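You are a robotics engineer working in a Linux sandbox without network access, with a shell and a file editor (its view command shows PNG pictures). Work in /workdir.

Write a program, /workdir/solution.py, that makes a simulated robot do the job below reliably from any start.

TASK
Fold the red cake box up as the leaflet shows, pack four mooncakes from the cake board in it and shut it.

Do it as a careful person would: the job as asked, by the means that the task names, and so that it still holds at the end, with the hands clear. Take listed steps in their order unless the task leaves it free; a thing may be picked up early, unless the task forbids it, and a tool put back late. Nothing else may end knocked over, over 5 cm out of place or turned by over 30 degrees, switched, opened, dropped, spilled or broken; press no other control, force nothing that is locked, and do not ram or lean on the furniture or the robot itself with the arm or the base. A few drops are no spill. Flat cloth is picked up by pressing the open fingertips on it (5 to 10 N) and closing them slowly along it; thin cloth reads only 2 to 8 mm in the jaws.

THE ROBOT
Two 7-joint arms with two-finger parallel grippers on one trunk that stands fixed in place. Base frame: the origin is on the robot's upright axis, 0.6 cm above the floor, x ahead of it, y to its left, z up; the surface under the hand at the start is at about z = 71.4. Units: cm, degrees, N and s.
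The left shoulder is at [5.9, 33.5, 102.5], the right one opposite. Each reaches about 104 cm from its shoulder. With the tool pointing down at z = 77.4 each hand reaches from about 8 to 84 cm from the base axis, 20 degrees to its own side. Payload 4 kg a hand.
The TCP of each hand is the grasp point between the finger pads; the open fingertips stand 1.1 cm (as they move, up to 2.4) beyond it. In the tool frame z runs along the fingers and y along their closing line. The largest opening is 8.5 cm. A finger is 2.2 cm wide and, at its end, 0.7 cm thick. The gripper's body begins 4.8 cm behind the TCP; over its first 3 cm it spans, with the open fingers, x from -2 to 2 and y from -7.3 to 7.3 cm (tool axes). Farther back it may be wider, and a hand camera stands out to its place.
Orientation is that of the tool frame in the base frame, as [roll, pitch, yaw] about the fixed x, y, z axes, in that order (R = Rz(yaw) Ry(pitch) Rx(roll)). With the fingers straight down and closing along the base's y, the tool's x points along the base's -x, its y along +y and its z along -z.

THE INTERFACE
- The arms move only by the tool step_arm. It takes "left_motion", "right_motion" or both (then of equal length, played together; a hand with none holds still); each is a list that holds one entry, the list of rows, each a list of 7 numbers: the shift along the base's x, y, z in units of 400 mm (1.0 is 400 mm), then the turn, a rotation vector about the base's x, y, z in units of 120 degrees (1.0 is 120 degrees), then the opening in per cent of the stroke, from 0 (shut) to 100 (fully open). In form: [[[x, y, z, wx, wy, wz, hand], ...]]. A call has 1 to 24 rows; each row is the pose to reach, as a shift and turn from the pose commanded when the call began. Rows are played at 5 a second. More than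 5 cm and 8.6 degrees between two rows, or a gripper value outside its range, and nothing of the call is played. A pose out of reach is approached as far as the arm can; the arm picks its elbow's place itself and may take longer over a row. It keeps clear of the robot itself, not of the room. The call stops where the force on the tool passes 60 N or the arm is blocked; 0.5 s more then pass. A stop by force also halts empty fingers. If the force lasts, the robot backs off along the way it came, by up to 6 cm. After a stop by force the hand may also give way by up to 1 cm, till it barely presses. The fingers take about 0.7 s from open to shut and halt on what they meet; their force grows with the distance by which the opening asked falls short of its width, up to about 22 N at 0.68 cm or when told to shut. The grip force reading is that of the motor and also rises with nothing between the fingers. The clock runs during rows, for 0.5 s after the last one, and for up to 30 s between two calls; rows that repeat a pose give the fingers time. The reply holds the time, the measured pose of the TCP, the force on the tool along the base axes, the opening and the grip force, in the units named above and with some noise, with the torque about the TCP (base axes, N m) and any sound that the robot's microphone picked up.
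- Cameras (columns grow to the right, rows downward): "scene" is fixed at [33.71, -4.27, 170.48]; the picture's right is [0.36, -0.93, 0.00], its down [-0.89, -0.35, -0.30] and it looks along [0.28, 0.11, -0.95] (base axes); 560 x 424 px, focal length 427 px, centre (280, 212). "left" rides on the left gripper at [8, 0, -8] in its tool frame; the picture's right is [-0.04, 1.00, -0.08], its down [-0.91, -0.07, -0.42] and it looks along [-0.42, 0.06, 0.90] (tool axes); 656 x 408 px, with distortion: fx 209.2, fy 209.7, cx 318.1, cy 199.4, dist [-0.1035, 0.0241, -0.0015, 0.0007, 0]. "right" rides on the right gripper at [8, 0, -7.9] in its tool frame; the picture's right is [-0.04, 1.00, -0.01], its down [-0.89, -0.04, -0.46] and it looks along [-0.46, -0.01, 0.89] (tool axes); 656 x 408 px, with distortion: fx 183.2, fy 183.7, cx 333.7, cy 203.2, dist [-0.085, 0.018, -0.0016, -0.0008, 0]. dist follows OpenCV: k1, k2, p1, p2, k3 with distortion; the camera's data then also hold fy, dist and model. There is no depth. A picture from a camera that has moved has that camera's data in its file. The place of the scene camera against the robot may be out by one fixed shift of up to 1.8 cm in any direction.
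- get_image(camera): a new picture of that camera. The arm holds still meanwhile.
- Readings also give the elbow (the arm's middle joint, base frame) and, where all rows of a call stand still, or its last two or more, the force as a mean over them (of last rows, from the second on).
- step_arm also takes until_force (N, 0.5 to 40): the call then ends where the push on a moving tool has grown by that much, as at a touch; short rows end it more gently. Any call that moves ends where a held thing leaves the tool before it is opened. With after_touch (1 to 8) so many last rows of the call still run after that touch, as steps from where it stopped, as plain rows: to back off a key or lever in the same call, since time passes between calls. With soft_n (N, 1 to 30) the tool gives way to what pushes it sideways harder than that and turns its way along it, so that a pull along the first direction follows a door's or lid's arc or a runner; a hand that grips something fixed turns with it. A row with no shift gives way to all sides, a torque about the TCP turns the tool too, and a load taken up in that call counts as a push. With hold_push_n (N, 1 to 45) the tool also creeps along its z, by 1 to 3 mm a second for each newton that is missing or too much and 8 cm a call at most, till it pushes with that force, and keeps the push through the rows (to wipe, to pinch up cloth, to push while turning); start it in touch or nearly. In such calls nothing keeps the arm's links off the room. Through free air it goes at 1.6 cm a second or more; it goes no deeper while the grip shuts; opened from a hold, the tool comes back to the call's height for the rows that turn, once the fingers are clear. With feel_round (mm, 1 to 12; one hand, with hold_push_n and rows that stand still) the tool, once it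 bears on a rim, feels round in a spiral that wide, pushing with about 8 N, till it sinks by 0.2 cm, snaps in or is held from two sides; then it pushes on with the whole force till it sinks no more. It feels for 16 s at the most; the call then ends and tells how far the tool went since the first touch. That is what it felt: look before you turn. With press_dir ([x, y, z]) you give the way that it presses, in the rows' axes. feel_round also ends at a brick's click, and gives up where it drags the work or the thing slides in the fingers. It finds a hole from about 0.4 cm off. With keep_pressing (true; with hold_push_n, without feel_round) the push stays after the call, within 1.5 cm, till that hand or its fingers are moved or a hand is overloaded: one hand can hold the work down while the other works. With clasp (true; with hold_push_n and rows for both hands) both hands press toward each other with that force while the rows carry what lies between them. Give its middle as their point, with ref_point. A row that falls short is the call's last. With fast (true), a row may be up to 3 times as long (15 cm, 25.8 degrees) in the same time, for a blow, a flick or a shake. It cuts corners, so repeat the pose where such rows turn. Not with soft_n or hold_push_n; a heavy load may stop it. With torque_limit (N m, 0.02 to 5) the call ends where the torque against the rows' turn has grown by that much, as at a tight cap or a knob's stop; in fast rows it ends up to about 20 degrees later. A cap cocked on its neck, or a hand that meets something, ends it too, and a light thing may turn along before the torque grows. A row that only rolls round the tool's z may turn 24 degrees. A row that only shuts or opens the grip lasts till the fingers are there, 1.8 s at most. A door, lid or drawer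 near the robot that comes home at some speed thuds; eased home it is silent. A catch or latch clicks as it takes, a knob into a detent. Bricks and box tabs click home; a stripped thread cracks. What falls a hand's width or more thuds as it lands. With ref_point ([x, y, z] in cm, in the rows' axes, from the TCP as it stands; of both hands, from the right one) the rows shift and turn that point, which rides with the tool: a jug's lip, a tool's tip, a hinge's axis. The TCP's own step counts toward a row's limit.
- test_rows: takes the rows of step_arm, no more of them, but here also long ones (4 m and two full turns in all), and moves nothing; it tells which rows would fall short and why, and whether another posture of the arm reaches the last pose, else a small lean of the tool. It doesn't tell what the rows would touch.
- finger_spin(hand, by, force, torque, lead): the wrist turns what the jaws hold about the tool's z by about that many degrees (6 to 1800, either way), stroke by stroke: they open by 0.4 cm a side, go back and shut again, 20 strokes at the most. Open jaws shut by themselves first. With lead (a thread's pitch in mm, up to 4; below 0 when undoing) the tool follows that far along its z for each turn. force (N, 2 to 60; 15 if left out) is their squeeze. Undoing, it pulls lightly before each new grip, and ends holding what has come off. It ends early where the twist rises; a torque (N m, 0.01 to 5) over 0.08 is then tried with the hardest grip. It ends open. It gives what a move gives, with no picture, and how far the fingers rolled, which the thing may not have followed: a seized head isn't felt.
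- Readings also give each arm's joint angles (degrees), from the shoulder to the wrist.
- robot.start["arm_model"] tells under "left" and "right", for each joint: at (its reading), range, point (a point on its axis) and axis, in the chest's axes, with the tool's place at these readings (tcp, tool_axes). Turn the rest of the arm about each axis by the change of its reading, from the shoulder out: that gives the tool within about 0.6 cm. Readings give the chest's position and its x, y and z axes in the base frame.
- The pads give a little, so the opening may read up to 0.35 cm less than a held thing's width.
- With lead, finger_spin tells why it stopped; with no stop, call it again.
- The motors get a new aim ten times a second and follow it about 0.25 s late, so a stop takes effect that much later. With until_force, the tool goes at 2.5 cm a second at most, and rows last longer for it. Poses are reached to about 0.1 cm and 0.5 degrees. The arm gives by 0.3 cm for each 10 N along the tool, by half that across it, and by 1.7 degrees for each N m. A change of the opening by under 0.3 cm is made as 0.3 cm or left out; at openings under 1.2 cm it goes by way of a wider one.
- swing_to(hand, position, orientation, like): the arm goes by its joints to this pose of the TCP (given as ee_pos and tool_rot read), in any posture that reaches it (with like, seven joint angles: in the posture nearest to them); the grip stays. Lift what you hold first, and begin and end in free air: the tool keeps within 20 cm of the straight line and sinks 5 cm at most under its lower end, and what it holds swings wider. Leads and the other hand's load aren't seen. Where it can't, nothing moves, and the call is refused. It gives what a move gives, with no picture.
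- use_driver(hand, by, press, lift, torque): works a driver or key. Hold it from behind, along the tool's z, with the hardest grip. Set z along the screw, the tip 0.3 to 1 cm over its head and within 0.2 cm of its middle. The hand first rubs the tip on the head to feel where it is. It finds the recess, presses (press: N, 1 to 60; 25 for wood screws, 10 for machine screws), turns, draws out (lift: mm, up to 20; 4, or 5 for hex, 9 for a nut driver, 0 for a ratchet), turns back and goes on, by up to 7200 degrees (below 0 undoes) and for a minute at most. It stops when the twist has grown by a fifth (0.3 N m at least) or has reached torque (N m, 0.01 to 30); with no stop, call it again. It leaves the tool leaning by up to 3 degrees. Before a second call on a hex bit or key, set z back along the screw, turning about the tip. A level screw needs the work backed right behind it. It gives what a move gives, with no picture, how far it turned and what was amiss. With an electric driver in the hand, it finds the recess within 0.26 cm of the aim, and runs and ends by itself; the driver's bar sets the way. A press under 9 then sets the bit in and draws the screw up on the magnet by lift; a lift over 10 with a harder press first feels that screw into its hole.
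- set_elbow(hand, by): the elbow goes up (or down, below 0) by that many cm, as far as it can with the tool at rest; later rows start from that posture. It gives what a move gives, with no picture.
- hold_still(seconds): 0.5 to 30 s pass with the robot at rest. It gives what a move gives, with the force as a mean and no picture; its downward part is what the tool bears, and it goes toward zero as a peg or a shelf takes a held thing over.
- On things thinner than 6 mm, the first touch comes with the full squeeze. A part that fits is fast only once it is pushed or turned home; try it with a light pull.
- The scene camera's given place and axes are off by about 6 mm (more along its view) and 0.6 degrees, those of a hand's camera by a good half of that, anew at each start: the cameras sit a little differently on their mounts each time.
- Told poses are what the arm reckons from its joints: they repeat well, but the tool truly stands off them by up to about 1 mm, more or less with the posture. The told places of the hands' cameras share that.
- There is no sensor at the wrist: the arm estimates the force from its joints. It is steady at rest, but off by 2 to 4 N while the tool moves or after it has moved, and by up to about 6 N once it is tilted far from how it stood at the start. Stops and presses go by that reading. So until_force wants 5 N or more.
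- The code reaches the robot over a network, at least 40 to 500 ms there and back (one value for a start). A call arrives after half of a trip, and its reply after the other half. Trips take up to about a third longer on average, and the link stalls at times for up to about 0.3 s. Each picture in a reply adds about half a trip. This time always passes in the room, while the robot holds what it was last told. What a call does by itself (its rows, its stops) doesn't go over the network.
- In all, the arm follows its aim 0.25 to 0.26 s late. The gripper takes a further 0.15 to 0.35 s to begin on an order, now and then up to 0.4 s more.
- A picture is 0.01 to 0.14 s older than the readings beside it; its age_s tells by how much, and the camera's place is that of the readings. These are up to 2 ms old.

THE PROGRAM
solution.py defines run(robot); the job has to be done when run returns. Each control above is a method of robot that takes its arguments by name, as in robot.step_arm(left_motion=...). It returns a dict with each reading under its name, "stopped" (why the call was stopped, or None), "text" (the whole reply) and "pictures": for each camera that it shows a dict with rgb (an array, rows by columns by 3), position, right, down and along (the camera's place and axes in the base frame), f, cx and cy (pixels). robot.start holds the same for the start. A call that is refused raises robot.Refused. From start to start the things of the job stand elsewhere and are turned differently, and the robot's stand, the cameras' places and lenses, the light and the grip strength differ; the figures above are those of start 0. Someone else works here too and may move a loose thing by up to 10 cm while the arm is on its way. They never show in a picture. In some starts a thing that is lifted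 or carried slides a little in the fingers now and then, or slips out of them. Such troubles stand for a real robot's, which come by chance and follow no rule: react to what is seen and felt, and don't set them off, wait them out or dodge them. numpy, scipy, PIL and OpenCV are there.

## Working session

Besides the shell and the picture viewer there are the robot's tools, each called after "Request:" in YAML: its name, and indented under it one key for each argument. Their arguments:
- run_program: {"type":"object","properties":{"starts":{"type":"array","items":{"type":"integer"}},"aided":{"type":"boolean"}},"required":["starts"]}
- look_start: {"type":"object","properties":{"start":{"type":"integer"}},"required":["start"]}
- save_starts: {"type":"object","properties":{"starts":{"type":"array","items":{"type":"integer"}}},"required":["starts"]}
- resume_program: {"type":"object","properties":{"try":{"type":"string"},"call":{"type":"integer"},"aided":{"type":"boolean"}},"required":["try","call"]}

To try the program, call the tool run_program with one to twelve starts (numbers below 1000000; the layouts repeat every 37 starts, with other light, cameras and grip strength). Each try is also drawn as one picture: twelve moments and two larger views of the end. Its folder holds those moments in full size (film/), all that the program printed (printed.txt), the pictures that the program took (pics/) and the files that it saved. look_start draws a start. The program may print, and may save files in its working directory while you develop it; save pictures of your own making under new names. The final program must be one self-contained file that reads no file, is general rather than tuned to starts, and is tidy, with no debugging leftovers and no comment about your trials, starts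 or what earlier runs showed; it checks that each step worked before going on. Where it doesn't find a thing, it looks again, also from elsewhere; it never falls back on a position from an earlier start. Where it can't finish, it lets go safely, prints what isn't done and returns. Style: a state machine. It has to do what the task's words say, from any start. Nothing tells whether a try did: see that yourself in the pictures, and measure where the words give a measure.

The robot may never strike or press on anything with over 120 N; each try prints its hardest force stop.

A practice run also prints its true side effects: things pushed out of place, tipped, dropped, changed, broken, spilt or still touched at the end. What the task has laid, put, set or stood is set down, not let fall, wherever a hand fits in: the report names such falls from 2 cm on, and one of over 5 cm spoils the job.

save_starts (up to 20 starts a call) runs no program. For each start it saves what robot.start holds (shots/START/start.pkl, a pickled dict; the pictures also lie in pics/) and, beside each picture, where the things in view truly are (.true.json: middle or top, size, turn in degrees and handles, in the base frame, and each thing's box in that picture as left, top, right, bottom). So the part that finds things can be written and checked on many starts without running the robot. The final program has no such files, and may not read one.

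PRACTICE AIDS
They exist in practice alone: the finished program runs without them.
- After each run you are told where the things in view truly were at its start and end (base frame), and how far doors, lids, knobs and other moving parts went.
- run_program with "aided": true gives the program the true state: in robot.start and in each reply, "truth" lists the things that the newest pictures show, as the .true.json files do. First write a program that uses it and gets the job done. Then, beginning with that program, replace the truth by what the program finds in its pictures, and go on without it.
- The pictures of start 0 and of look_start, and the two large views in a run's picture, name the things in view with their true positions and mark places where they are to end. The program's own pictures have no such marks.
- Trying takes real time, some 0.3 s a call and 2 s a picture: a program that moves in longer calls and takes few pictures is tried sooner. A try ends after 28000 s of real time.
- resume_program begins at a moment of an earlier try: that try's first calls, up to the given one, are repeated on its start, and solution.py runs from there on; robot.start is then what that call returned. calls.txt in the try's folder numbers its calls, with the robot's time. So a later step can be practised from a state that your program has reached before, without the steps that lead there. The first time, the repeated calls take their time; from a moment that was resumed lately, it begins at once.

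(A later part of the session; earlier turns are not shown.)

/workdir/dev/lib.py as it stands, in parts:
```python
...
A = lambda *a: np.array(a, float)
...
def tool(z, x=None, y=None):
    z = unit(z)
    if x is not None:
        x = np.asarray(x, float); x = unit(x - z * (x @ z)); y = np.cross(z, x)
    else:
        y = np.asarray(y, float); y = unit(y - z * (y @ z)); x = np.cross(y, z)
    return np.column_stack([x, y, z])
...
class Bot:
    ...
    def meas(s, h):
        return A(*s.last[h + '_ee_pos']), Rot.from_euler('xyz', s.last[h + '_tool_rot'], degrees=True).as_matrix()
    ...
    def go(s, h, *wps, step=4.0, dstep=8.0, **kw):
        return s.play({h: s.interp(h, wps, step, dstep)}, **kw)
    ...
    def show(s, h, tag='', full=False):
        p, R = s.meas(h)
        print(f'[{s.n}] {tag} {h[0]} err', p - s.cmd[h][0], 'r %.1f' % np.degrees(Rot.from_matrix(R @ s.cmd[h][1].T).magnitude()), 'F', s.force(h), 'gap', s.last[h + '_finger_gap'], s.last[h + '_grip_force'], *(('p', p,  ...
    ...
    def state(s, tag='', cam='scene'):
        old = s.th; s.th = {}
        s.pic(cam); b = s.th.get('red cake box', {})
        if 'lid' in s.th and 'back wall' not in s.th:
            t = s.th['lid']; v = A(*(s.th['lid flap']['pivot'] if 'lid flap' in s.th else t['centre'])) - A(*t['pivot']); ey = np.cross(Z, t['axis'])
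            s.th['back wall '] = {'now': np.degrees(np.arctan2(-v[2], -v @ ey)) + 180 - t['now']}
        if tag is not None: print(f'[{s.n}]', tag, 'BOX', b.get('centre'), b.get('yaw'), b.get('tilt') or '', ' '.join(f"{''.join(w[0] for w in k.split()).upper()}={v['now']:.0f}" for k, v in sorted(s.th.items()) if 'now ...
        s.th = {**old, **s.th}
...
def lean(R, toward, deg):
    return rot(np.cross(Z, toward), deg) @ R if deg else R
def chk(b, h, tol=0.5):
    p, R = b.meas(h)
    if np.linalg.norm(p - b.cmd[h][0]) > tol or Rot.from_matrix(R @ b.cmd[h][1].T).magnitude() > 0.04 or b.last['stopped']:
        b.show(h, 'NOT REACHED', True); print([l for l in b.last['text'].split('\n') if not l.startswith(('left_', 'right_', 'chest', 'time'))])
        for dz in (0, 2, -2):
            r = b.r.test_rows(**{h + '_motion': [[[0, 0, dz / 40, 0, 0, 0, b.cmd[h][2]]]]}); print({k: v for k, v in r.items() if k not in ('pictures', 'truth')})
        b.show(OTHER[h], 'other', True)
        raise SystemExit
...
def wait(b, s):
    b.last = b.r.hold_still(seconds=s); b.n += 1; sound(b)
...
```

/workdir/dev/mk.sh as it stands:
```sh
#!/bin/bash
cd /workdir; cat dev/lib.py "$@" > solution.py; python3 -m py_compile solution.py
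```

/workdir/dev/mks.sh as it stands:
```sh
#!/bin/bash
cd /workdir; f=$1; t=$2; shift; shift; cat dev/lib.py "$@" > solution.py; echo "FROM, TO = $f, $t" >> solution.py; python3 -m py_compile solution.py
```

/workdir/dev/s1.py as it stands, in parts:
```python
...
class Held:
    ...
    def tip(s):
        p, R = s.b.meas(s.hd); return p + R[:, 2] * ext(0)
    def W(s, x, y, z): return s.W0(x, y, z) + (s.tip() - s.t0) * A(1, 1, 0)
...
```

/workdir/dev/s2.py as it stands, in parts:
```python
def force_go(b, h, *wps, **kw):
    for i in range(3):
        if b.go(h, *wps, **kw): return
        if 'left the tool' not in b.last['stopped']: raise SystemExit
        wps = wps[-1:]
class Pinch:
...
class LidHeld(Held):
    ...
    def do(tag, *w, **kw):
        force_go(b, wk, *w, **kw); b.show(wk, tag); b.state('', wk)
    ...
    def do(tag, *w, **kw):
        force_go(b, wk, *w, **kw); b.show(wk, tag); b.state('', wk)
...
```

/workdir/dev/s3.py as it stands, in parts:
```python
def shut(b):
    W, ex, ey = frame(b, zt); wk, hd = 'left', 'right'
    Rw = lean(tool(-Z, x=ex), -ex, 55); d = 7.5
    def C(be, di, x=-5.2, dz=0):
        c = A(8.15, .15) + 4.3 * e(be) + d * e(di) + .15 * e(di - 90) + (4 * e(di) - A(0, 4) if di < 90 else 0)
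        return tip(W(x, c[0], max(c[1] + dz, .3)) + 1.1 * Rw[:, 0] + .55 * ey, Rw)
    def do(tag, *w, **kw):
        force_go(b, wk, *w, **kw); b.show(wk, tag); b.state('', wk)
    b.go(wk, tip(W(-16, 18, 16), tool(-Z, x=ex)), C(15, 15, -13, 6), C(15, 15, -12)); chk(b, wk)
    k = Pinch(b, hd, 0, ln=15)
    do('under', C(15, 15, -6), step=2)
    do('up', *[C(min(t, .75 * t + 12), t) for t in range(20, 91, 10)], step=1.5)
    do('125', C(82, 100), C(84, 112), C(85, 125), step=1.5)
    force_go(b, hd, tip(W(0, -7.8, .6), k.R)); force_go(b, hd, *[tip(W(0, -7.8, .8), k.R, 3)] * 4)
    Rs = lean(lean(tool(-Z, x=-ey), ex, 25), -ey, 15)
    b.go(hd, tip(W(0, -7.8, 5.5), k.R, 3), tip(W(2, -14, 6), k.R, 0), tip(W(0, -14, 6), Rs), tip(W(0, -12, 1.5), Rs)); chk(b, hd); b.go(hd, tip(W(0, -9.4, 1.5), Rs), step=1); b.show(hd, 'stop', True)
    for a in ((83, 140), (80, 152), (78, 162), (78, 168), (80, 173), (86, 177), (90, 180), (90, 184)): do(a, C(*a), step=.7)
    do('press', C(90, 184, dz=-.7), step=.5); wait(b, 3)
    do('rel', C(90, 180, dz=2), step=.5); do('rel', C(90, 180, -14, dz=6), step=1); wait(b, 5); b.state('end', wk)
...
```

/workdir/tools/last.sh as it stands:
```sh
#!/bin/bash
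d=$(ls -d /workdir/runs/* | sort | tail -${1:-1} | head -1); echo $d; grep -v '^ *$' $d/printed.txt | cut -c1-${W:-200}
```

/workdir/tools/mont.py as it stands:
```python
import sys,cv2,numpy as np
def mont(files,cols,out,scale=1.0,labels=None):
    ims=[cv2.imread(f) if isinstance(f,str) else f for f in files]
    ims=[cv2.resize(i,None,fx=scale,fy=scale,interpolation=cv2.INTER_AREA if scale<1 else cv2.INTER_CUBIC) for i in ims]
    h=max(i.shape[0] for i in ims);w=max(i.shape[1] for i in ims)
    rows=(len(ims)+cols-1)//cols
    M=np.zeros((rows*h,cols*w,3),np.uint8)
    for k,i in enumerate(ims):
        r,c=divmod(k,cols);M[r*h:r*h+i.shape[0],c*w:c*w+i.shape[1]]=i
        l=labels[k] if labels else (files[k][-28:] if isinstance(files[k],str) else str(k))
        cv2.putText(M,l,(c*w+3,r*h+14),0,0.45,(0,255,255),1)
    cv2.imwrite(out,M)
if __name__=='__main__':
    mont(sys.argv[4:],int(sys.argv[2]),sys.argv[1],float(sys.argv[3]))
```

Request:
resume_program:
  try: "035_start33"
  call: 252
  aided: true

```text
start 33: the program ran to its end; ended at 495 s after 42 calls; force stops 0; side effects: the hand isn't clear of cake box; picture: runs/037_start33/film.png
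truly, at the start (base frame, cm): red cake box middle [48.4, 5.7, 71.7], turned -88.0 degrees; mooncake middle [49.7, -16.3, 74.1], turned 116.0 degrees; red cake box inside top [48.5, 5.7, 71.8], turned -88.0 degrees; mooncake middle [58.5, -15.6, 74.1], turned -158.0 degrees; mooncake middle [49.7, -29.2, 74.1], turned 38.0 degrees; mooncake middle [56.2, -25.2, 74.1], turned -35.0 degrees; red cake box left side middle [48.1, 15.5, 71.7], turned to 0.0 degrees (shut 90.0, open 0.0); red cake box left front ear middle [37.6, 15.2, 71.7], turned to -0.0 degrees (shut 90.0, open 0.0); red cake box front wall middle [38.0, 5.4, 71.7], turned to -0.0 degrees (shut 90.0, open 0.0); cake board middle [53.7, -22.5, 72.1], turned 101.0 degrees; red cake box wall top middle [35.6, 5.3, 71.7], turned to -0.0 degrees (shut 90.0, open 0.0); red cake box inner wall middle [33.1, 5.3, 71.7], turned to 0.0 degrees (shut 90.0, open 0.0); red cake box left back ear middle [58.4, 15.7, 71.7], turned to 0.0 degrees (shut 90.0, open 0.0); red cake box back wall middle [58.7, 6.0, 71.7], turned to -0.0 degrees (shut 90.0, open 0.0); red cake box right side middle [48.6, -4.1, 71.7], turned to 0.0 degrees (shut 90.0, open 0.0); red cake box right front ear middle [38.1, -4.4, 71.7], turned to -0.0 degrees (shut 90.0, open 0.0)
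truly, at the end (base frame, cm): red cake box middle [38.4, -0.9, 71.7], turned -64.0 degrees; mooncake middle [49.7, -16.3, 74.1], turned 116.0 degrees; red cake box inside top [38.5, -0.8, 71.8], turned -64.0 degrees; mooncake middle [58.5, -15.6, 74.1], turned -158.0 degrees; mooncake middle [49.7, -29.2, 74.1], turned 38.0 degrees; mooncake middle [56.2, -25.2, 74.1], turned -35.0 degrees; red cake box left side middle [35.0, 6.0, 73.8], turned to 90.7 degrees (shut 90.0, open 0.0); red cake box left back ear middle [43.1, 7.2, 73.8], turned to 90.0 degrees (shut 90.0, open 0.0); red cake box back wall middle [47.1, 3.4, 73.2], turned to 44.2 degrees (shut 90.0, open 0.0); red cake box left lid wing middle [47.9, 11.6, 82.3], turned to 93.9 degrees (shut 90.0, open 0.0); red cake box right back ear middle [47.6, -2.1, 73.7], turned to 90.7 degrees (shut 90.0, open 0.0); red cake box inner wall middle [31.6, -4.1, 73.9], turned to 94.3 degrees (shut 90.0, open 0.0); red cake box wall top middle [31.3, -4.3, 76.0], turned to 84.7 degrees (shut 90.0, open 0.0); red cake box front wall middle [31.0, -4.4, 73.8], turned to 89.3 degrees (shut 90.0, open 0.0); red cake box right side middle [41.7, -7.7, 73.8], turned to 91.6 degrees (shut 90.0, open 0.0); red cake box lid middle [52.1, 5.8, 81.2], turned to 14.5 degrees (shut 90.0, open 0.0)
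truly, parts that move: red cake box left side turns from 90 (shut) to 0 (open) degrees: 0 at the start, 0 to 90.7 on the way, 90.7 at the end; red cake box left front ear turns from 90 (shut) to 0 (open) degrees: -0 at the start, -0 to 89.7 on the way, 89.6 at the end; red cake box front wall turns from 90 (shut) to 0 (open) degrees: -0 at the start, -0 to 90.3 on the way, 89.3 at the end; red cake box wall top turns from 90 (shut) to 0 (open) degrees: -0 at the start, -0 to 86.6 on the way, 84.7 at the end; red cake box inner wall turns from 90 (shut) to 0 (open) degrees: 0 at the start, 0 to 94.6 on the way, 94.3 at the end; red cake box left back ear turns from 90 (shut) to 0 (open) degrees: 0 at the start, 0 to 90.1 on the way, 90 at the end; red cake box back wall turns from 90 (shut) to 0 (open) degrees: -0 at the start, -0 to 45.9 on the way, 44.2 at the end; red cake box right side turns from 90 (shut) to 0 (open) degrees: 0 at the start, 0 to 91.6 on the way, 91.6 at the end
```

```bash
cd /workdir && tools/last.sh; d=$(ls -d runs/* | tail -1); python3 tools/mont.py v/a.png 4 0.55 $(ls $d/pics/*left.png | tail -12)
```

```text
/workdir/runs/037_start33
=== stage 10 after call 0
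[6] pinch r err [-0.03 -0.01  0.01] r 0.1 F [ 0.   1.4 -0.1] gap 0.94 95.8
[7] press r err [0.1  0.06 0.4 ] r 0.1 F [0.7 1.6 2.8] gap 0.94 96.2
[8] under l err [ 0.03 -0.02  0.01] r 0.3 F [-3.1  1.3  3. ] gap 0.0 74.8
[9]  BOX [49.4, 5.8, 71.7] -88.0  BW=17 FW=90 IW=94 LLW=94 LS=91 LF=84 RFE=90 RLW=93 RS=92 WT=86
[10] up l err [0.04 0.   0.09] r 0.4 F [ 0.1 -0.7  1.3] gap 0.0 74.7
[11]  BOX [49.3, 5.8, 71.8] -88.0 1 BW=84 LBE=90 LFE=90 L=8
[12] 125 l err [ 0.03 -0.01  0.05] r 0.3 F [ 0.1 -1.2  3.1] gap 0.0 74.9
[13]  BOX [49.3, 5.7, 71.7] -88.0  BW=91 L=31
[17] stop r err [0.06 0.05 0.07] r 0.3 F [-3.6  1.5 -1.1] gap 0.0 76.0 p [39.43  4.44 75.18] q [ 52  44  14 124  51 -24  87] el [24.49, -10.2, 132.71]
[18] (83, 140) l err [-0.03  0.02  0.01] r 0.3 F [-1.3 -0.9  2.6] gap 0.0 74.0
[19]  BOX [38.9, -0.4, 71.7] -66.0  BW=46 L=15 RBE=91 WT=85
[20] (80, 152) l err [ 0.01 -0.07  0.05] r 0.2 F [-2.4 -0.1  2.5] gap 0.0 74.6
[21]  BOX [38.8, -0.5, 71.7] -66.0  BW=44
[22] (78, 162) l err [ 0.02 -0.03 -0.01] r 0.3 F [-2.5  0.   1.8] gap 0.0 74.5
[23]  BOX [38.8, -0.5, 71.7] -66.0  
[24] (78, 168) l err [ 0.04 -0.03  0.  ] r 0.2 F [-1.2  1.   3.3] gap 0.0 74.6
[25]  BOX [38.8, -0.5, 71.7] -66.0  FW=89
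[26] (80, 173) l err [0.04 0.01 0.08] r 0.3 F [-1.7  1.7  1.7] gap 0.0 74.9
[27]  BOX [38.8, -0.5, 71.7] -66.0  
[28] (86, 177) l err [-0.02 -0.04  0.05] r 0.2 F [-1.   0.3  3.1] gap 0.0 74.4
[29]  BOX [38.8, -0.5, 71.7] -66.0  
[30] (90, 180) l err [ 0.07 -0.03  0.05] r 0.3 F [-1.5  0.9  0.9] gap 0.0 74.8
[31]  BOX [38.8, -0.5, 71.7] -66.0  
[32] (90, 184) l err [ 0.04 -0.04  0.04] r 0.2 F [-1.7 -1.1  1.1] gap 0.0 74.6
[33]  BOX [38.8, -0.5, 71.7] -66.0  
[34] press l err [-0.   -0.03  0.04] r 0.3 F [-1.1 -0.9  1.8] gap 0.0 74.8
[35]  BOX [38.8, -0.5, 71.7] -66.0  
[37] rel l err [-0.02  0.02  0.08] r 0.3 F [-1.1 -0.1  1.3] gap 0.0 74.8
[38]  BOX [38.4, -0.9, 71.7] -64.0  
[39] rel l err [-0.03 -0.04  0.08] r 0.3 F [-1.   0.2  0.7] gap 0.0 74.4
[40]  BOX [38.4, -0.9, 71.7] -64.0  
[42] end BOX [38.4, -0.9, 71.7] -64.0  
=== end 42
```

View /workdir/v/a.png

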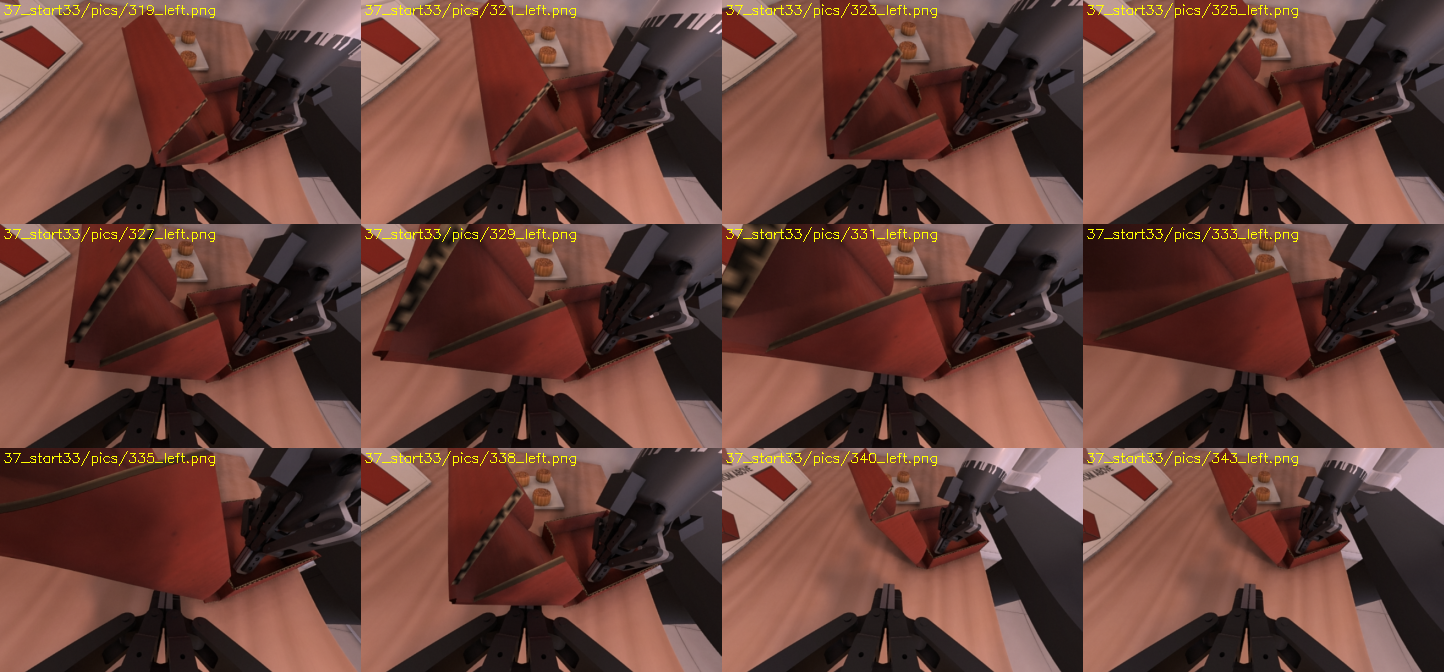

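```bash
cd /workdir && python3 - <<'E'
s=open('dev/s3.py').read()
a=s.index("    force_go(b, hd, tip(W(0, -7.8, .6)"); c=s.index("    for a in ((83")
s=s[:a]+s[c:]
s=s.replace("    k = Pinch(b, hd, 0, ln=15)\n","""    Rs = lean(lean(tool(-Z, x=-ey), ex, 15), -ey, 15)
    def S(z): return tip(W(-2, -7.8, z) + 1.1 * Rs[:, 0], Rs)
    b.go(hd, S(12)); chk(b, hd); b.go(hd, S(6), step=2); b.go(hd, S(3.7), step=.5); b.show(hd, 'top', True)
""")
open('dev/s3.py','w').write(s)
E
dev/mks.sh 10 10 dev/s1.py dev/s2.py dev/s3.py
```

```text
(no output)
```

Request:
resume_program:
  try: "035_start33"
  call: 252
  aided: true

```text
start 33: the program ran to its end; ended at 482 s after 36 calls; force stops 0; side effects: cake box front is still touched; cake box roll is still touched; picture: runs/038_start33/film.png
truly, at the start (base frame, cm): red cake box middle [48.4, 5.7, 71.7], turned -88.0 degrees; mooncake middle [49.7, -16.3, 74.1], turned 116.0 degrees; red cake box inside top [48.5, 5.7, 71.8], turned -88.0 degrees; mooncake middle [58.5, -15.6, 74.1], turned -158.0 degrees; mooncake middle [49.7, -29.2, 74.1], turned 38.0 degrees; mooncake middle [56.2, -25.2, 74.1], turned -35.0 degrees; red cake box left side middle [48.1, 15.5, 71.7], turned to 0.0 degrees (shut 90.0, open 0.0); red cake box left front ear middle [37.6, 15.2, 71.7], turned to -0.0 degrees (shut 90.0, open 0.0); red cake box front wall middle [38.0, 5.4, 71.7], turned to -0.0 degrees (shut 90.0, open 0.0); cake board middle [53.7, -22.5, 72.1], turned 101.0 degrees; red cake box wall top middle [35.6, 5.3, 71.7], turned to -0.0 degrees (shut 90.0, open 0.0); red cake box inner wall middle [33.1, 5.3, 71.7], turned to 0.0 degrees (shut 90.0, open 0.0); red cake box left back ear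 middle [58.4, 15.7, 71.7], turned to 0.0 degrees (shut 90.0, open 0.0); red cake box back wall middle [58.7, 6.0, 71.7], turned to -0.0 degrees (shut 90.0, open 0.0); red cake box right side middle [48.6, -4.1, 71.7], turned to 0.0 degrees (shut 90.0, open 0.0); red cake box right front ear middle [38.1, -4.4, 71.7], turned to -0.0 degrees (shut 90.0, open 0.0)
truly, at the end (base frame, cm): red cake box middle [49.1, 6.0, 71.7], turned -88.0 degrees; mooncake middle [49.7, -16.3, 74.1], turned 116.0 degrees; red cake box inside top [49.3, 6.0, 71.8], turned -88.0 degrees; mooncake middle [58.5, -15.6, 74.1], turned -158.0 degrees; mooncake middle [49.7, -29.2, 74.1], turned 38.0 degrees; mooncake middle [56.2, -25.2, 74.1], turned -35.0 degrees; red cake box wall top middle [41.4, 5.7, 76.0], turned to 86.3 degrees (shut 90.0, open 0.0); red cake box front wall middle [41.0, 5.7, 73.8], turned to 90.6 degrees (shut 90.0, open 0.0); red cake box inner wall middle [41.7, 5.7, 73.9], turned to 92.7 degrees (shut 90.0, open 0.0); red cake box left lid wing middle [58.1, 13.4, 82.8], turned to 93.9 degrees (shut 90.0, open 0.0); red cake box left side middle [48.9, 13.6, 73.8], turned to 90.7 degrees (shut 90.0, open 0.0); red cake box right side middle [49.4, -1.6, 73.8], turned to 91.6 degrees (shut 90.0, open 0.0); red cake box left back ear middle [56.7, 11.4, 73.8], turned to 90.1 degrees (shut 90.0, open 0.0); red cake box lid flap middle [58.1, 6.3, 90.3], turned to 83.8 degrees (shut 90.0, open 0.0); red cake box lid middle [60.0, 6.4, 82.5], turned to 43.5 degrees (shut 90.0, open 0.0); red cake box right back ear middle [57.1, 1.1, 73.7], turned to 91.3 degrees (shut 90.0, open 0.0)
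truly, parts that move: red cake box left side turns from 90 (shut) to 0 (open) degrees: 0 at the start, 0 to 90.7 on the way, 90.7 at the end; red cake box left front ear turns from 90 (shut) to 0 (open) degrees: -0 at the start, -0 to 90.1 on the way, 90.1 at the end; red cake box front wall turns from 90 (shut) to 0 (open) degrees: -0 at the start, -0 to 90.6 on the way, 90.6 at the end; red cake box wall top turns from 90 (shut) to 0 (open) degrees: -0 at the start, -0 to 86.3 on the way, 86.3 at the end; red cake box inner wall turns from 90 (shut) to 0 (open) degrees: 0 at the start, 0 to 92.7 on the way, 92.7 at the end; red cake box left back ear turns from 90 (shut) to 0 (open) degrees: 0 at the start, 0 to 93.2 on the way, 90.1 at the end; red cake box back wall turns from 90 (shut) to 0 (open) degrees: -0 at the start, -0 to 90.7 on the way, 90.7 at the end; red cake box right side turns from 90 (shut) to 0 (open) degrees: 0 at the start, 0 to 91.6 on the way, 91.6 at the end
```

```bash
cd /workdir && tools/last.sh; d=$(ls -d runs/* | tail -1); python3 tools/mont.py v/a.png 4 0.55 $(ls $d/pics/*left.png | tail -12)
```

```text
/workdir/runs/038_start33
=== stage 10 after call 0
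[5] top r err [0.21 0.14 0.93] r 1.1 F [-3.2 -3.  16.6] gap 0.0 76.0 p [40.02  6.95 78.09] q [ 43  40 -10 114  61   8  74] el [26.29, -15.0, 134.6]
[6] under l err [ 0.05 -0.    0.08] r 0.3 F [-0.2 -1.4  1.8] gap 0.0 75.1
[7]  BOX [49.4, 5.8, 71.7] -88.0  BW=18 FW=91 IW=93 LLW=94 LS=91 LF=84 RFE=90 RLW=93 RS=92 WT=86
[8] up l err [0.05 0.   0.09] r 0.3 F [-0.7  1.8  0.9] gap 0.0 75.0
[9]  BOX [49.4, 5.8, 71.8] -89.0 1 BW=84 LBE=90 LFE=90 L=8
[10] 125 l err [ 0.05 -0.03  0.1 ] r 0.3 F [-1.7 -1.5  3.1] gap 0.0 75.1
[11]  BOX [49.4, 5.8, 71.8] -89.0 1 BW=91 L=32
[12] (83, 140) l err [ 0.02 -0.01  0.06] r 0.3 F [0.8 0.  3.4] gap 0.0 75.0
[13]  BOX [49.4, 5.8, 71.7] -89.0  L=46
[14] (80, 152) l err [0.03 0.01 0.06] r 0.2 F [-0.4 -1.1  5.5] gap 0.0 75.1
[15]  BOX [49.4, 5.8, 71.7] -89.0  FW=90 L=58
[16] (78, 162) l err [-0.04 -0.05  0.05] r 0.3 F [-1.5  0.4  2.8] gap 0.0 74.8
[17]  BOX [49.4, 5.8, 71.7] -89.0  L=69
[18] (78, 168) l err [ 0.09 -0.02  0.39] r 0.3 F [0.  0.4 9.1] gap 0.0 75.1
[19]  BOX [49.4, 5.8, 71.7] -89.0  L=72 LF=83
[20] (80, 173) l err [ 0.34 -0.01  0.95] r 0.7 F [ 1.2  2.3 20.4] gap 0.0 74.8
[21]  BOX [49.4, 5.8, 71.7] -89.0  FW=89
[22] (86, 177) l err [0.78 0.03 1.4 ] r 1.6 F [ 5.7  0.6 29.4] gap 0.0 85.8
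[23]  BOX [49.4, 5.8, 71.7] -89.0  
[24] (90, 180) l err [1.06 0.04 1.77] r 2.2 F [10.3 -1.2 34.8] gap 0.0 85.9
[25]  BOX [49.4, 5.8, 71.7] -89.0  LBE=92
[26] (90, 184) l err [1.04 0.05 2.28] r 2.2 F [ 7.3  1.8 45.3] gap 0.0 85.6
[27]  BOX [49.4, 5.8, 71.7] -89.0  LBE=92
[28] press l err [1.4  0.07 2.85] r 3.0 F [10.7  2.4 57.1] gap 0.0 85.7
[29]  BOX [49.4, 5.8, 71.7] -89.0  BW=85 LBE=89 L=79 LF=75
[31] rel l err [0.16 0.09 0.13] r 0.5 F [0.6 1.4 4.4] gap 0.0 74.5
[32]  BOX [49.1, 6.0, 71.7] -88.0  BW=91 FW=91 LBE=93 L=72 LF=86
[33] rel l err [ 0.03 -0.06  0.04] r 0.3 F [-0.8 -1.   1.5] gap 0.0 74.1
[34]  BOX [49.1, 6.0, 71.7] -88.0  BW=48 LBE=90 L=44 LF=84 RBE=91
[36] end BOX [49.1, 6.0, 71.7] -88.0  
=== end 36
```

View /workdir/v/a.png

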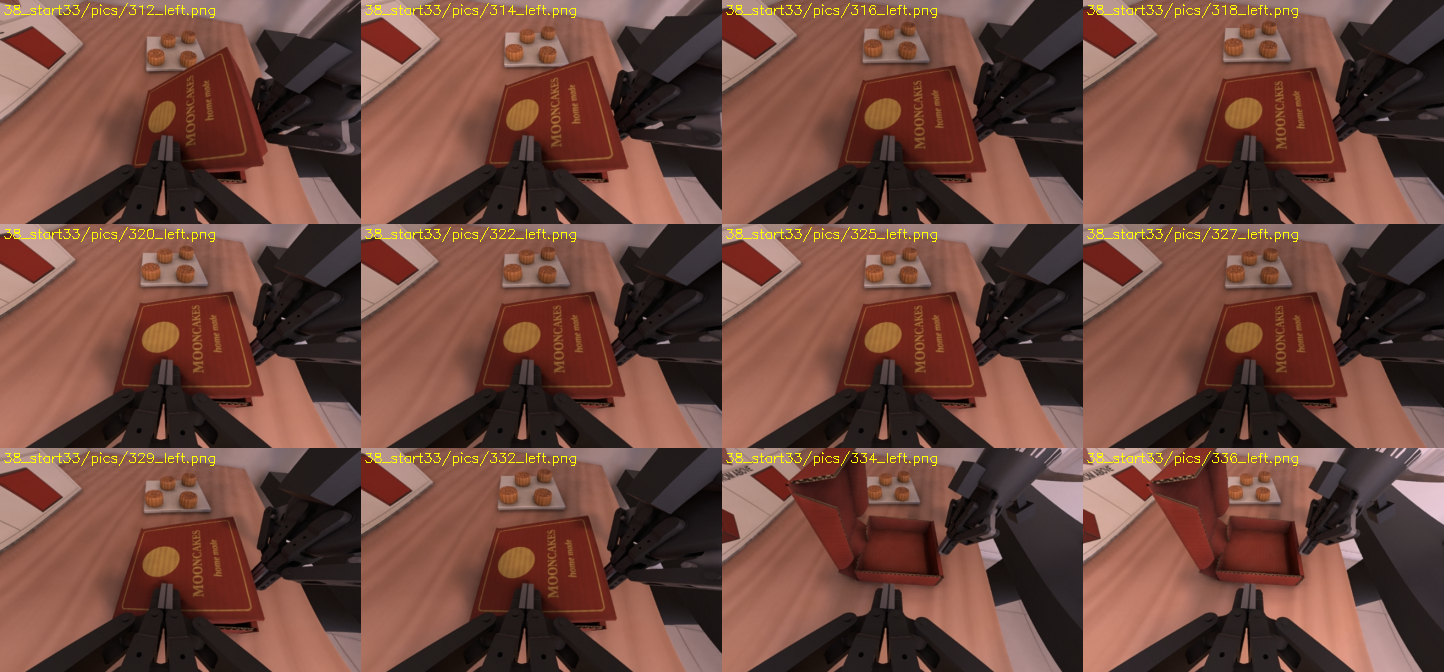

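```bash
cd /workdir && python3 - <<'E'
s=open('dev/s3.py').read()
s=s.replace("def S(z): return tip(W(-2, -7.8, z) + 1.1 * Rs[:, 0], Rs)","def S(z, y=-6.9): return tip(W(-2, y, z) + 1.1 * Rs[:, 0], Rs)").replace("S(3.7)","S(4.2)")
a=s.index("    for a in ((83"); c=s.index("STAGES")
s=s[:a]+"""    for a in ((88, 140), (88, 160), (88, 165), (88, 169), (88, 173), (88, 177)):
        do(a, C(*a), step=.7)
        if (b.meas(wk)[0] - b.cmd[wk][0])[2] > 1.2: raise SystemExit
    b.go(hd, S(5.3), S(5.5, -9), S(9, -12), step=.5); b.state('horn off', wk)
    for a in ((90, 180), (90, 184)): do(a, C(*a), step=.7)
    do('press', C(90, 184, dz=-.7), step=.5); wait(b, 3)
    do('rel', C(90, 180, dz=2), step=.5); do('rel', C(90, 180, -14, dz=6), step=1); wait(b, 10); b.state('end', wk)
"""+s[c:]
open('dev/s3.py','w').write(s)
E
dev/mks.sh 10 10 dev/s1.py dev/s2.py dev/s3.py
```

```text
(no output)
```

Request:
resume_program:
  try: "035_start33"
  call: 252
  aided: true

```text
start 33: the program ran to its end; ended at 463 s after 19 calls; force stops 0; side effects: cake box front is still touched; cake box roll is still touched; cake box lid is still touched; cake box flap is still touched; picture: runs/039_start33/film.png
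truly, at the start (base frame, cm): red cake box middle [48.4, 5.7, 71.7], turned -88.0 degrees; mooncake middle [49.7, -16.3, 74.1], turned 116.0 degrees; red cake box inside top [48.5, 5.7, 71.8], turned -88.0 degrees; mooncake middle [58.5, -15.6, 74.1], turned -158.0 degrees; mooncake middle [49.7, -29.2, 74.1], turned 38.0 degrees; mooncake middle [56.2, -25.2, 74.1], turned -35.0 degrees; red cake box left side middle [48.1, 15.5, 71.7], turned to 0.0 degrees (shut 90.0, open 0.0); red cake box left front ear middle [37.6, 15.2, 71.7], turned to -0.0 degrees (shut 90.0, open 0.0); red cake box front wall middle [38.0, 5.4, 71.7], turned to -0.0 degrees (shut 90.0, open 0.0); cake board middle [53.7, -22.5, 72.1], turned 101.0 degrees; red cake box wall top middle [35.6, 5.3, 71.7], turned to -0.0 degrees (shut 90.0, open 0.0); red cake box inner wall middle [33.1, 5.3, 71.7], turned to 0.0 degrees (shut 90.0, open 0.0); red cake box left back ear middle [58.4, 15.7, 71.7], turned to 0.0 degrees (shut 90.0, open 0.0); red cake box back wall middle [58.7, 6.0, 71.7], turned to -0.0 degrees (shut 90.0, open 0.0); red cake box right side middle [48.6, -4.1, 71.7], turned to 0.0 degrees (shut 90.0, open 0.0); red cake box right front ear middle [38.1, -4.4, 71.7], turned to -0.0 degrees (shut 90.0, open 0.0)
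truly, at the end (base frame, cm): red cake box middle [49.4, 5.8, 71.7], turned -89.0 degrees; mooncake middle [49.7, -16.3, 74.1], turned 116.0 degrees; red cake box inside top [49.6, 5.8, 71.8], turned -89.0 degrees; mooncake middle [58.5, -15.6, 74.1], turned -158.0 degrees; mooncake middle [49.7, -29.2, 74.1], turned 38.0 degrees; mooncake middle [56.2, -25.2, 74.1], turned -35.0 degrees; red cake box wall top middle [41.5, 5.6, 76.0], turned to 86.3 degrees (shut 90.0, open 0.0); red cake box lid flap middle [42.8, 5.6, 80.9], turned to 80.3 degrees (shut 90.0, open 0.0); red cake box left lid wing middle [49.6, 12.9, 77.8], turned to 94.0 degrees (shut 90.0, open 0.0); red cake box front wall middle [41.2, 5.6, 73.8], turned to 89.2 degrees (shut 90.0, open 0.0); red cake box inner wall middle [41.9, 5.6, 73.9], turned to 92.7 degrees (shut 90.0, open 0.0); red cake box left front ear middle [41.5, 10.5, 73.8], turned to 89.5 degrees (shut 90.0, open 0.0); red cake box lid middle [50.7, 5.8, 79.1], turned to 66.7 degrees (shut 90.0, open 0.0); red cake box left side middle [49.2, 13.4, 73.8], turned to 90.7 degrees (shut 90.0, open 0.0); red cake box back wall middle [57.6, 5.9, 73.8], turned to 88.8 degrees (shut 90.0, open 0.0); red cake box right lid wing middle [49.9, -1.3, 77.8], turned to 93.4 degrees (shut 90.0, open 0.0)
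truly, parts that move: red cake box left side turns from 90 (shut) to 0 (open) degrees: 0 at the start, 0 to 90.7 on the way, 90.7 at the end; red cake box left front ear turns from 90 (shut) to 0 (open) degrees: -0 at the start, -0 to 89.6 on the way, 89.5 at the end; red cake box front wall turns from 90 (shut) to 0 (open) degrees: -0 at the start, -0 to 89.7 on the way, 89.2 at the end; red cake box wall top turns from 90 (shut) to 0 (open) degrees: -0 at the start, -0 to 86.3 on the way, 86.3 at the end; red cake box inner wall turns from 90 (shut) to 0 (open) degrees: 0 at the start, 0 to 92.7 on the way, 92.7 at the end; red cake box left back ear turns from 90 (shut) to 0 (open) degrees: 0 at the start, 0 to 90.1 on the way, 90.1 at the end; red cake box back wall turns from 90 (shut) to 0 (open) degrees: -0 at the start, -0 to 90.6 on the way, 88.8 at the end; red cake box right side turns from 90 (shut) to 0 (open) degrees: 0 at the start, 0 to 91.6 on the way, 91.6 at the end
```

```bash
cd /workdir && tools/last.sh; d=$(ls -d runs/* | tail -1); python3 tools/mont.py v/a.png 4 0.55 $(ls $d/pics/*left.png | tail -8)
```

```text
/workdir/runs/039_start33
=== stage 10 after call 0
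[5] top r err [0.13 0.1  0.72] r 0.5 F [-1.1 -1.  10.9] gap 0.0 76.0 p [40.84  6.93 78.38] q [ 38  41 -15 112  59  12  78] el [27.8, -16.31, 134.3]
[6] under l err [-0.03 -0.03  0.04] r 0.3 F [-1.5 -0.6  2. ] gap 0.0 74.7
[7]  BOX [49.4, 5.8, 71.7] -88.0  BW=18 FW=89 IW=93 LLW=94 LS=91 LF=84 RFE=90 RLW=93 RS=92 WT=86
[8] up l err [0.03 0.01 0.03] r 0.3 F [-2.1 -1.5  3.1] gap 0.0 75.3
[9]  BOX [49.4, 5.7, 71.9] -89.0 1 BW=85 LBE=90 LFE=90 L=8
[10] 125 l err [-0.01 -0.05  0.12] r 0.4 F [ 0.6 -1.1  1.6] gap 0.0 74.7
[11]  BOX [49.4, 5.8, 71.9] -89.0 2 BW=91 L=32
[12] (88, 140) l err [-0.01 -0.03  0.03] r 0.3 F [2.1 0.  3.4] gap 0.0 74.9
[13]  BOX [49.4, 5.8, 71.8] -89.0 1 L=49
[14] (88, 160) l err [ 0.19 -0.04  0.43] r 0.5 F [ 2.3  0.6 11.9] gap 0.0 74.4
[15]  BOX [49.4, 5.8, 71.7] -89.0  L=64
[16] (88, 165) l err [ 0.36 -0.03  1.  ] r 0.9 F [ 4.2  2.  24.4] gap 0.0 75.1
[17]  BOX [49.4, 5.8, 71.7] -89.0  LF=83
[18] (88, 169) l err [0.6  0.01 1.45] r 1.3 F [ 5.7  1.7 31. ] gap 0.0 74.9
[19]  BOX [49.4, 5.8, 71.7] -89.0  BW=89 L=67 LF=80
```

View /workdir/v/a.png

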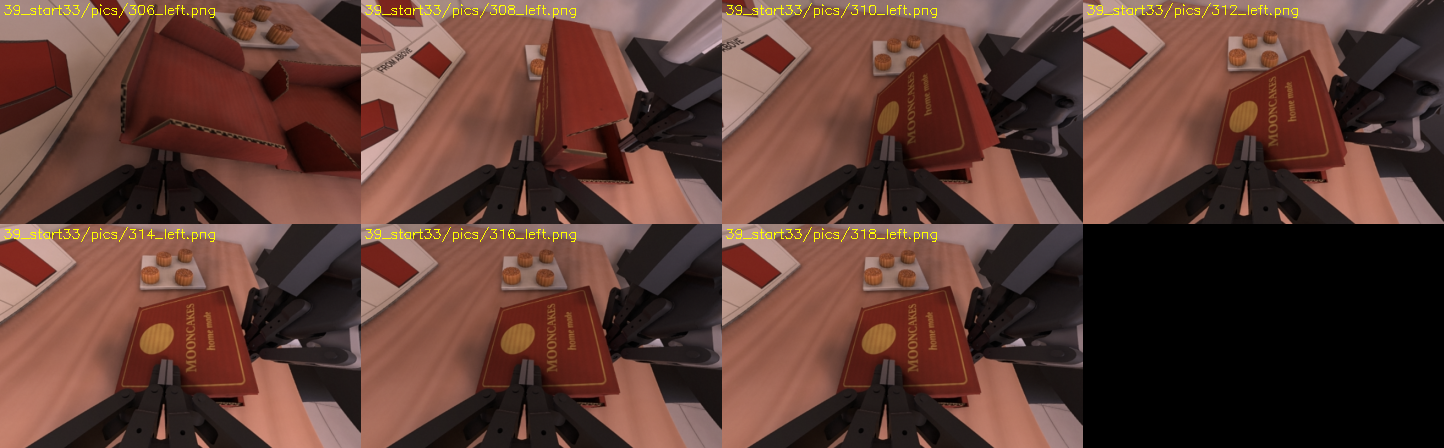

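```bash
cd /workdir && python3 - <<'E'
s=open('dev/s3.py').read()
s=s.replace("def S(z, y=-6.9): return tip(W(-2, y, z)","def S(z, y=-7.9): return tip(W(-2, y, z)").replace("S(4.2)","S(3.9)").replace("x=-5.2, dz","x=-4.5, dz")
s=s.replace("""    for a in ((88, 140), (88, 160), (88, 165), (88, 169), (88, 173), (88, 177)):
        do(a, C(*a), step=.7)
""","""    for a in ((90, 140), (90, 160), (90, 165), (90, 169), (90, 173), (90, 176)):
        do(a, C(*a), step=.7)
        if a[1] == 160: b.go(hd, S(5.4), S(5.4, -6.4), step=.4); b.show(hd); b.state('pushed', wk)
""").replace("b.go(hd, S(5.3), S(5.5, -9)","b.go(hd, S(5.5, -9)")
open('dev/s3.py','w').write(s)
E
dev/mks.sh 10 10 dev/s1.py dev/s2.py dev/s3.py
```

```text
(no output)
```

Request:
resume_program:
  try: "035_start33"
  call: 252
  aided: true

```text
start 33: the program ran to its end; ended at 497 s after 40 calls; force stops 0; side effects: none; picture: runs/040_start33/film.png
truly, at the start (base frame, cm): red cake box middle [48.4, 5.7, 71.7], turned -88.0 degrees; mooncake middle [49.7, -16.3, 74.1], turned 116.0 degrees; red cake box inside top [48.5, 5.7, 71.8], turned -88.0 degrees; mooncake middle [58.5, -15.6, 74.1], turned -158.0 degrees; mooncake middle [49.7, -29.2, 74.1], turned 38.0 degrees; mooncake middle [56.2, -25.2, 74.1], turned -35.0 degrees; red cake box left side middle [48.1, 15.5, 71.7], turned to 0.0 degrees (shut 90.0, open 0.0); red cake box left front ear middle [37.6, 15.2, 71.7], turned to -0.0 degrees (shut 90.0, open 0.0); red cake box front wall middle [38.0, 5.4, 71.7], turned to -0.0 degrees (shut 90.0, open 0.0); cake board middle [53.7, -22.5, 72.1], turned 101.0 degrees; red cake box wall top middle [35.6, 5.3, 71.7], turned to -0.0 degrees (shut 90.0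, open 0.0); red cake box inner wall middle [33.1, 5.3, 71.7], turned to 0.0 degrees (shut 90.0, open 0.0); red cake box left back ear middle [58.4, 15.7, 71.7], turned to 0.0 degrees (shut 90.0, open 0.0); red cake box back wall middle [58.7, 6.0, 71.7], turned to -0.0 degrees (shut 90.0, open 0.0); red cake box right side middle [48.6, -4.1, 71.7], turned to 0.0 degrees (shut 90.0, open 0.0); red cake box right front ear middle [38.1, -4.4, 71.7], turned to -0.0 degrees (shut 90.0, open 0.0)
truly, at the end (base frame, cm): red cake box middle [47.2, 9.7, 71.7], turned -73.0 degrees; mooncake middle [49.7, -16.3, 74.1], turned 116.0 degrees; red cake box inside top [47.4, 9.8, 71.8], turned -73.0 degrees; mooncake middle [58.5, -15.6, 74.1], turned -158.0 degrees; mooncake middle [49.7, -29.2, 74.1], turned 38.0 degrees; mooncake middle [56.2, -25.2, 74.1], turned -35.0 degrees; red cake box left lid wing middle [51.3, 18.4, 82.0], turned to 93.9 degrees (shut 90.0, open 0.0); red cake box wall top middle [39.7, 7.4, 76.0], turned to 86.3 degrees (shut 90.0, open 0.0); red cake box front wall middle [39.4, 7.3, 73.8], turned to 89.3 degrees (shut 90.0, open 0.0); red cake box inner wall middle [40.1, 7.5, 73.9], turned to 92.8 degrees (shut 90.0, open 0.0); red cake box lid middle [54.9, 12.1, 82.3], turned to 57.8 degrees (shut 90.0, open 0.0); red cake box lid flap middle [50.8, 10.8, 89.0], turned to 83.7 degrees (shut 90.0, open 0.0); red cake box left back ear middle [53.2, 17.0, 73.8], turned to 88.5 degrees (shut 90.0, open 0.0); red cake box left side middle [45.0, 17.0, 73.8], turned to 90.7 degrees (shut 90.0, open 0.0); red cake box back wall middle [56.3, 12.6, 73.4], turned to 52.8 degrees (shut 90.0, open 0.0); red cake box right side middle [49.5, 2.5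, 73.8], turned to 91.6 degrees (shut 90.0, open 0.0)
truly, parts that move: red cake box left side turns from 90 (shut) to 0 (open) degrees: 0 at the start, 0 to 90.7 on the way, 90.7 at the end; red cake box left front ear turns from 90 (shut) to 0 (open) degrees: -0 at the start, -0 to 89.8 on the way, 89.6 at the end; red cake box front wall turns from 90 (shut) to 0 (open) degrees: -0 at the start, -0 to 90.4 on the way, 89.3 at the end; red cake box wall top turns from 90 (shut) to 0 (open) degrees: -0 at the start, -0 to 86.3 on the way, 86.3 at the end; red cake box inner wall turns from 90 (shut) to 0 (open) degrees: 0 at the start, 0 to 92.8 on the way, 92.8 at the end; red cake box left back ear turns from 90 (shut) to 0 (open) degrees: 0 at the start, 0 to 90.3 on the way, 88.5 at the end; red cake box back wall turns from 90 (shut) to 0 (open) degrees: -0 at the start, -0 to 90.6 on the way, 52.8 at the end; red cake box right side turns from 90 (shut) to 0 (open) degrees: 0 at the start, 0 to 91.6 on the way, 91.6 at the end
```

```bash
cd /workdir && tools/last.sh; d=$(ls -d runs/* | tail -1); python3 tools/mont.py v/a.png 4 0.55 $(ls $d/pics/*left.png | tail -8)
```

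```text
/workdir/runs/040_start33
=== stage 10 after call 0
[5] top r err [0.12 0.12 0.72] r 1.0 F [-2.9 -1.4 12. ] gap 0.0 76.0 p [39.83  6.92 78.08] q [ 42  40 -11 114  61   9  75] el [26.39, -15.1, 134.6]
[6] under l err [-0.02  0.07 -0.02] r 0.3 F [ 0.2 -2.2  1.3] gap 0.0 75.1
[7]  BOX [49.4, 5.8, 71.7] -88.0  BW=18 FW=90 IW=93 LLW=94 LS=91 LF=84 RFE=90 RLW=93 RS=92 WT=86
[8] up l err [0.04 0.05 0.05] r 0.3 F [-1.4  1.8  2.4] gap 0.0 75.1
[9]  BOX [49.4, 5.5, 72.0] -91.0 2 BW=83 FW=90 LBE=90 LFE=90 L=8
[10] 125 l err [ 0.02 -0.04  0.06] r 0.3 F [ 0.6 -0.3  2.7] gap 0.0 74.8
[11]  BOX [49.4, 5.5, 72.0] -91.0 2 BW=91 L=33
[12] (90, 140) l err [-0.   -0.01  0.03] r 0.4 F [ 2.3 -0.2  2.3] gap 0.0 75.1
[13]  BOX [49.4, 5.5, 71.8] -91.0 1 FW=89 L=50
[14] (90, 160) l err [-0.02 -0.04  0.04] r 0.2 F [-0.9  1.4  4.6] gap 0.0 74.7
[15]  BOX [49.4, 5.5, 71.7] -91.0  L=69
[16]  r err [-0.    0.06  0.03] r 0.5 F [-3.1 -0.5 -0.1] gap 0.0 85.5
[17] pushed BOX [49.3, 5.6, 71.7] -91.0  L=68 LF=100
[18] (90, 165) l err [0.15 0.02 0.27] r 0.3 F [1.  0.1 4.7] gap 0.0 74.3
[19]  BOX [49.4, 5.5, 71.7] -90.0  L=74 LF=109
[20] (90, 169) l err [ 0.04 -0.04  0.13] r 0.3 F [-0.6 -0.2  5.7] gap 0.0 75.1
[21]  BOX [49.4, 5.5, 71.7] -90.0  L=77 LF=111
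[22] (90, 173) l err [ 0.07 -0.05  0.28] r 0.3 F [0.5 0.9 8.3] gap 0.0 74.5
[23]  BOX [49.5, 5.4, 71.7] -90.0  L=80 LF=114
[24] (90, 176) l err [ 0.15 -0.04  0.5 ] r 0.5 F [ 1.5  0.8 13.3] gap 0.0 85.7
[25]  BOX [49.5, 5.4, 71.7] -89.0  L=82 LF=113
[27] horn off BOX [49.5, 5.4, 71.7] -89.0  L=86 LF=93
[28] (90, 180) l err [ 0.03 -0.03  0.04] r 0.2 F [-1.7  0.7  4.9] gap 0.0 85.4
[29]  BOX [49.5, 5.4, 71.7] -89.0  BW=90 L=90 LF=90
[30] (90, 184) l err [ 0.01 -0.07  0.26] r 0.1 F [-2.7  0.8  8.5] gap 0.0 85.4
[31]  BOX [49.5, 5.4, 71.7] -89.0  L=93 LF=88
[32] press l err [ 0.09 -0.04  0.89] r 0.8 F [-2.9  1.2 22.9] gap 0.0 85.2
[33]  BOX [49.5, 5.4, 71.7] -89.0  BW=88 L=94 LF=86
[35] rel l err [-0.04 -0.06  0.05] r 0.2 F [-1.8 -0.3  2.6] gap 0.0 74.9
[36]  BOX [49.1, 5.5, 71.7] -88.0  BW=85 LBE=89 L=80 LF=84
[37] rel l err [-0.03 -0.02  0.04] r 0.2 F [-2.  -0.7  0.6] gap 0.0 75.0
[38]  BOX [47.2, 9.7, 71.7] -73.0  BW=53 LBE=88 L=58
[40] end BOX [47.2, 9.7, 71.7] -73.0  
=== end 40
```

View /workdir/v/a.png

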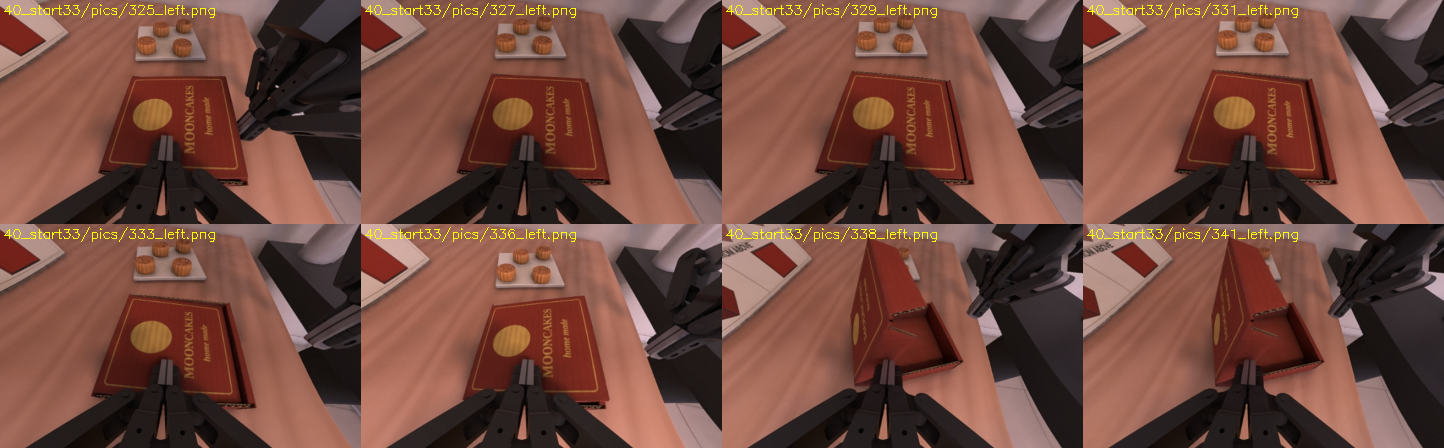

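```bash
cd /workdir && cat > dev/e40.py <<'E'
def main(robot):
    b = Bot(robot); p = b.cmd['left'][0]; print(p)
    b.state('start', 'left')
    for n in (1, 2, 6):
        for i in range(n): wait(b, 30)
        for dz in (1, 2, 3, 4, 5.5, 7):
            b.go('left', (p + A(max(0, dz - 3) * .7, 0, dz),), step=.4); b.state((n, dz), 'left')
        if n < 6: b.go('left', (p + A(0, 0, 3),), (p + A(0, 0, 2.4),), step=.4); b.state('down', 'left'); b.show('left')
E
dev/mk.sh dev/e40.py
```

```text
(no output)
```

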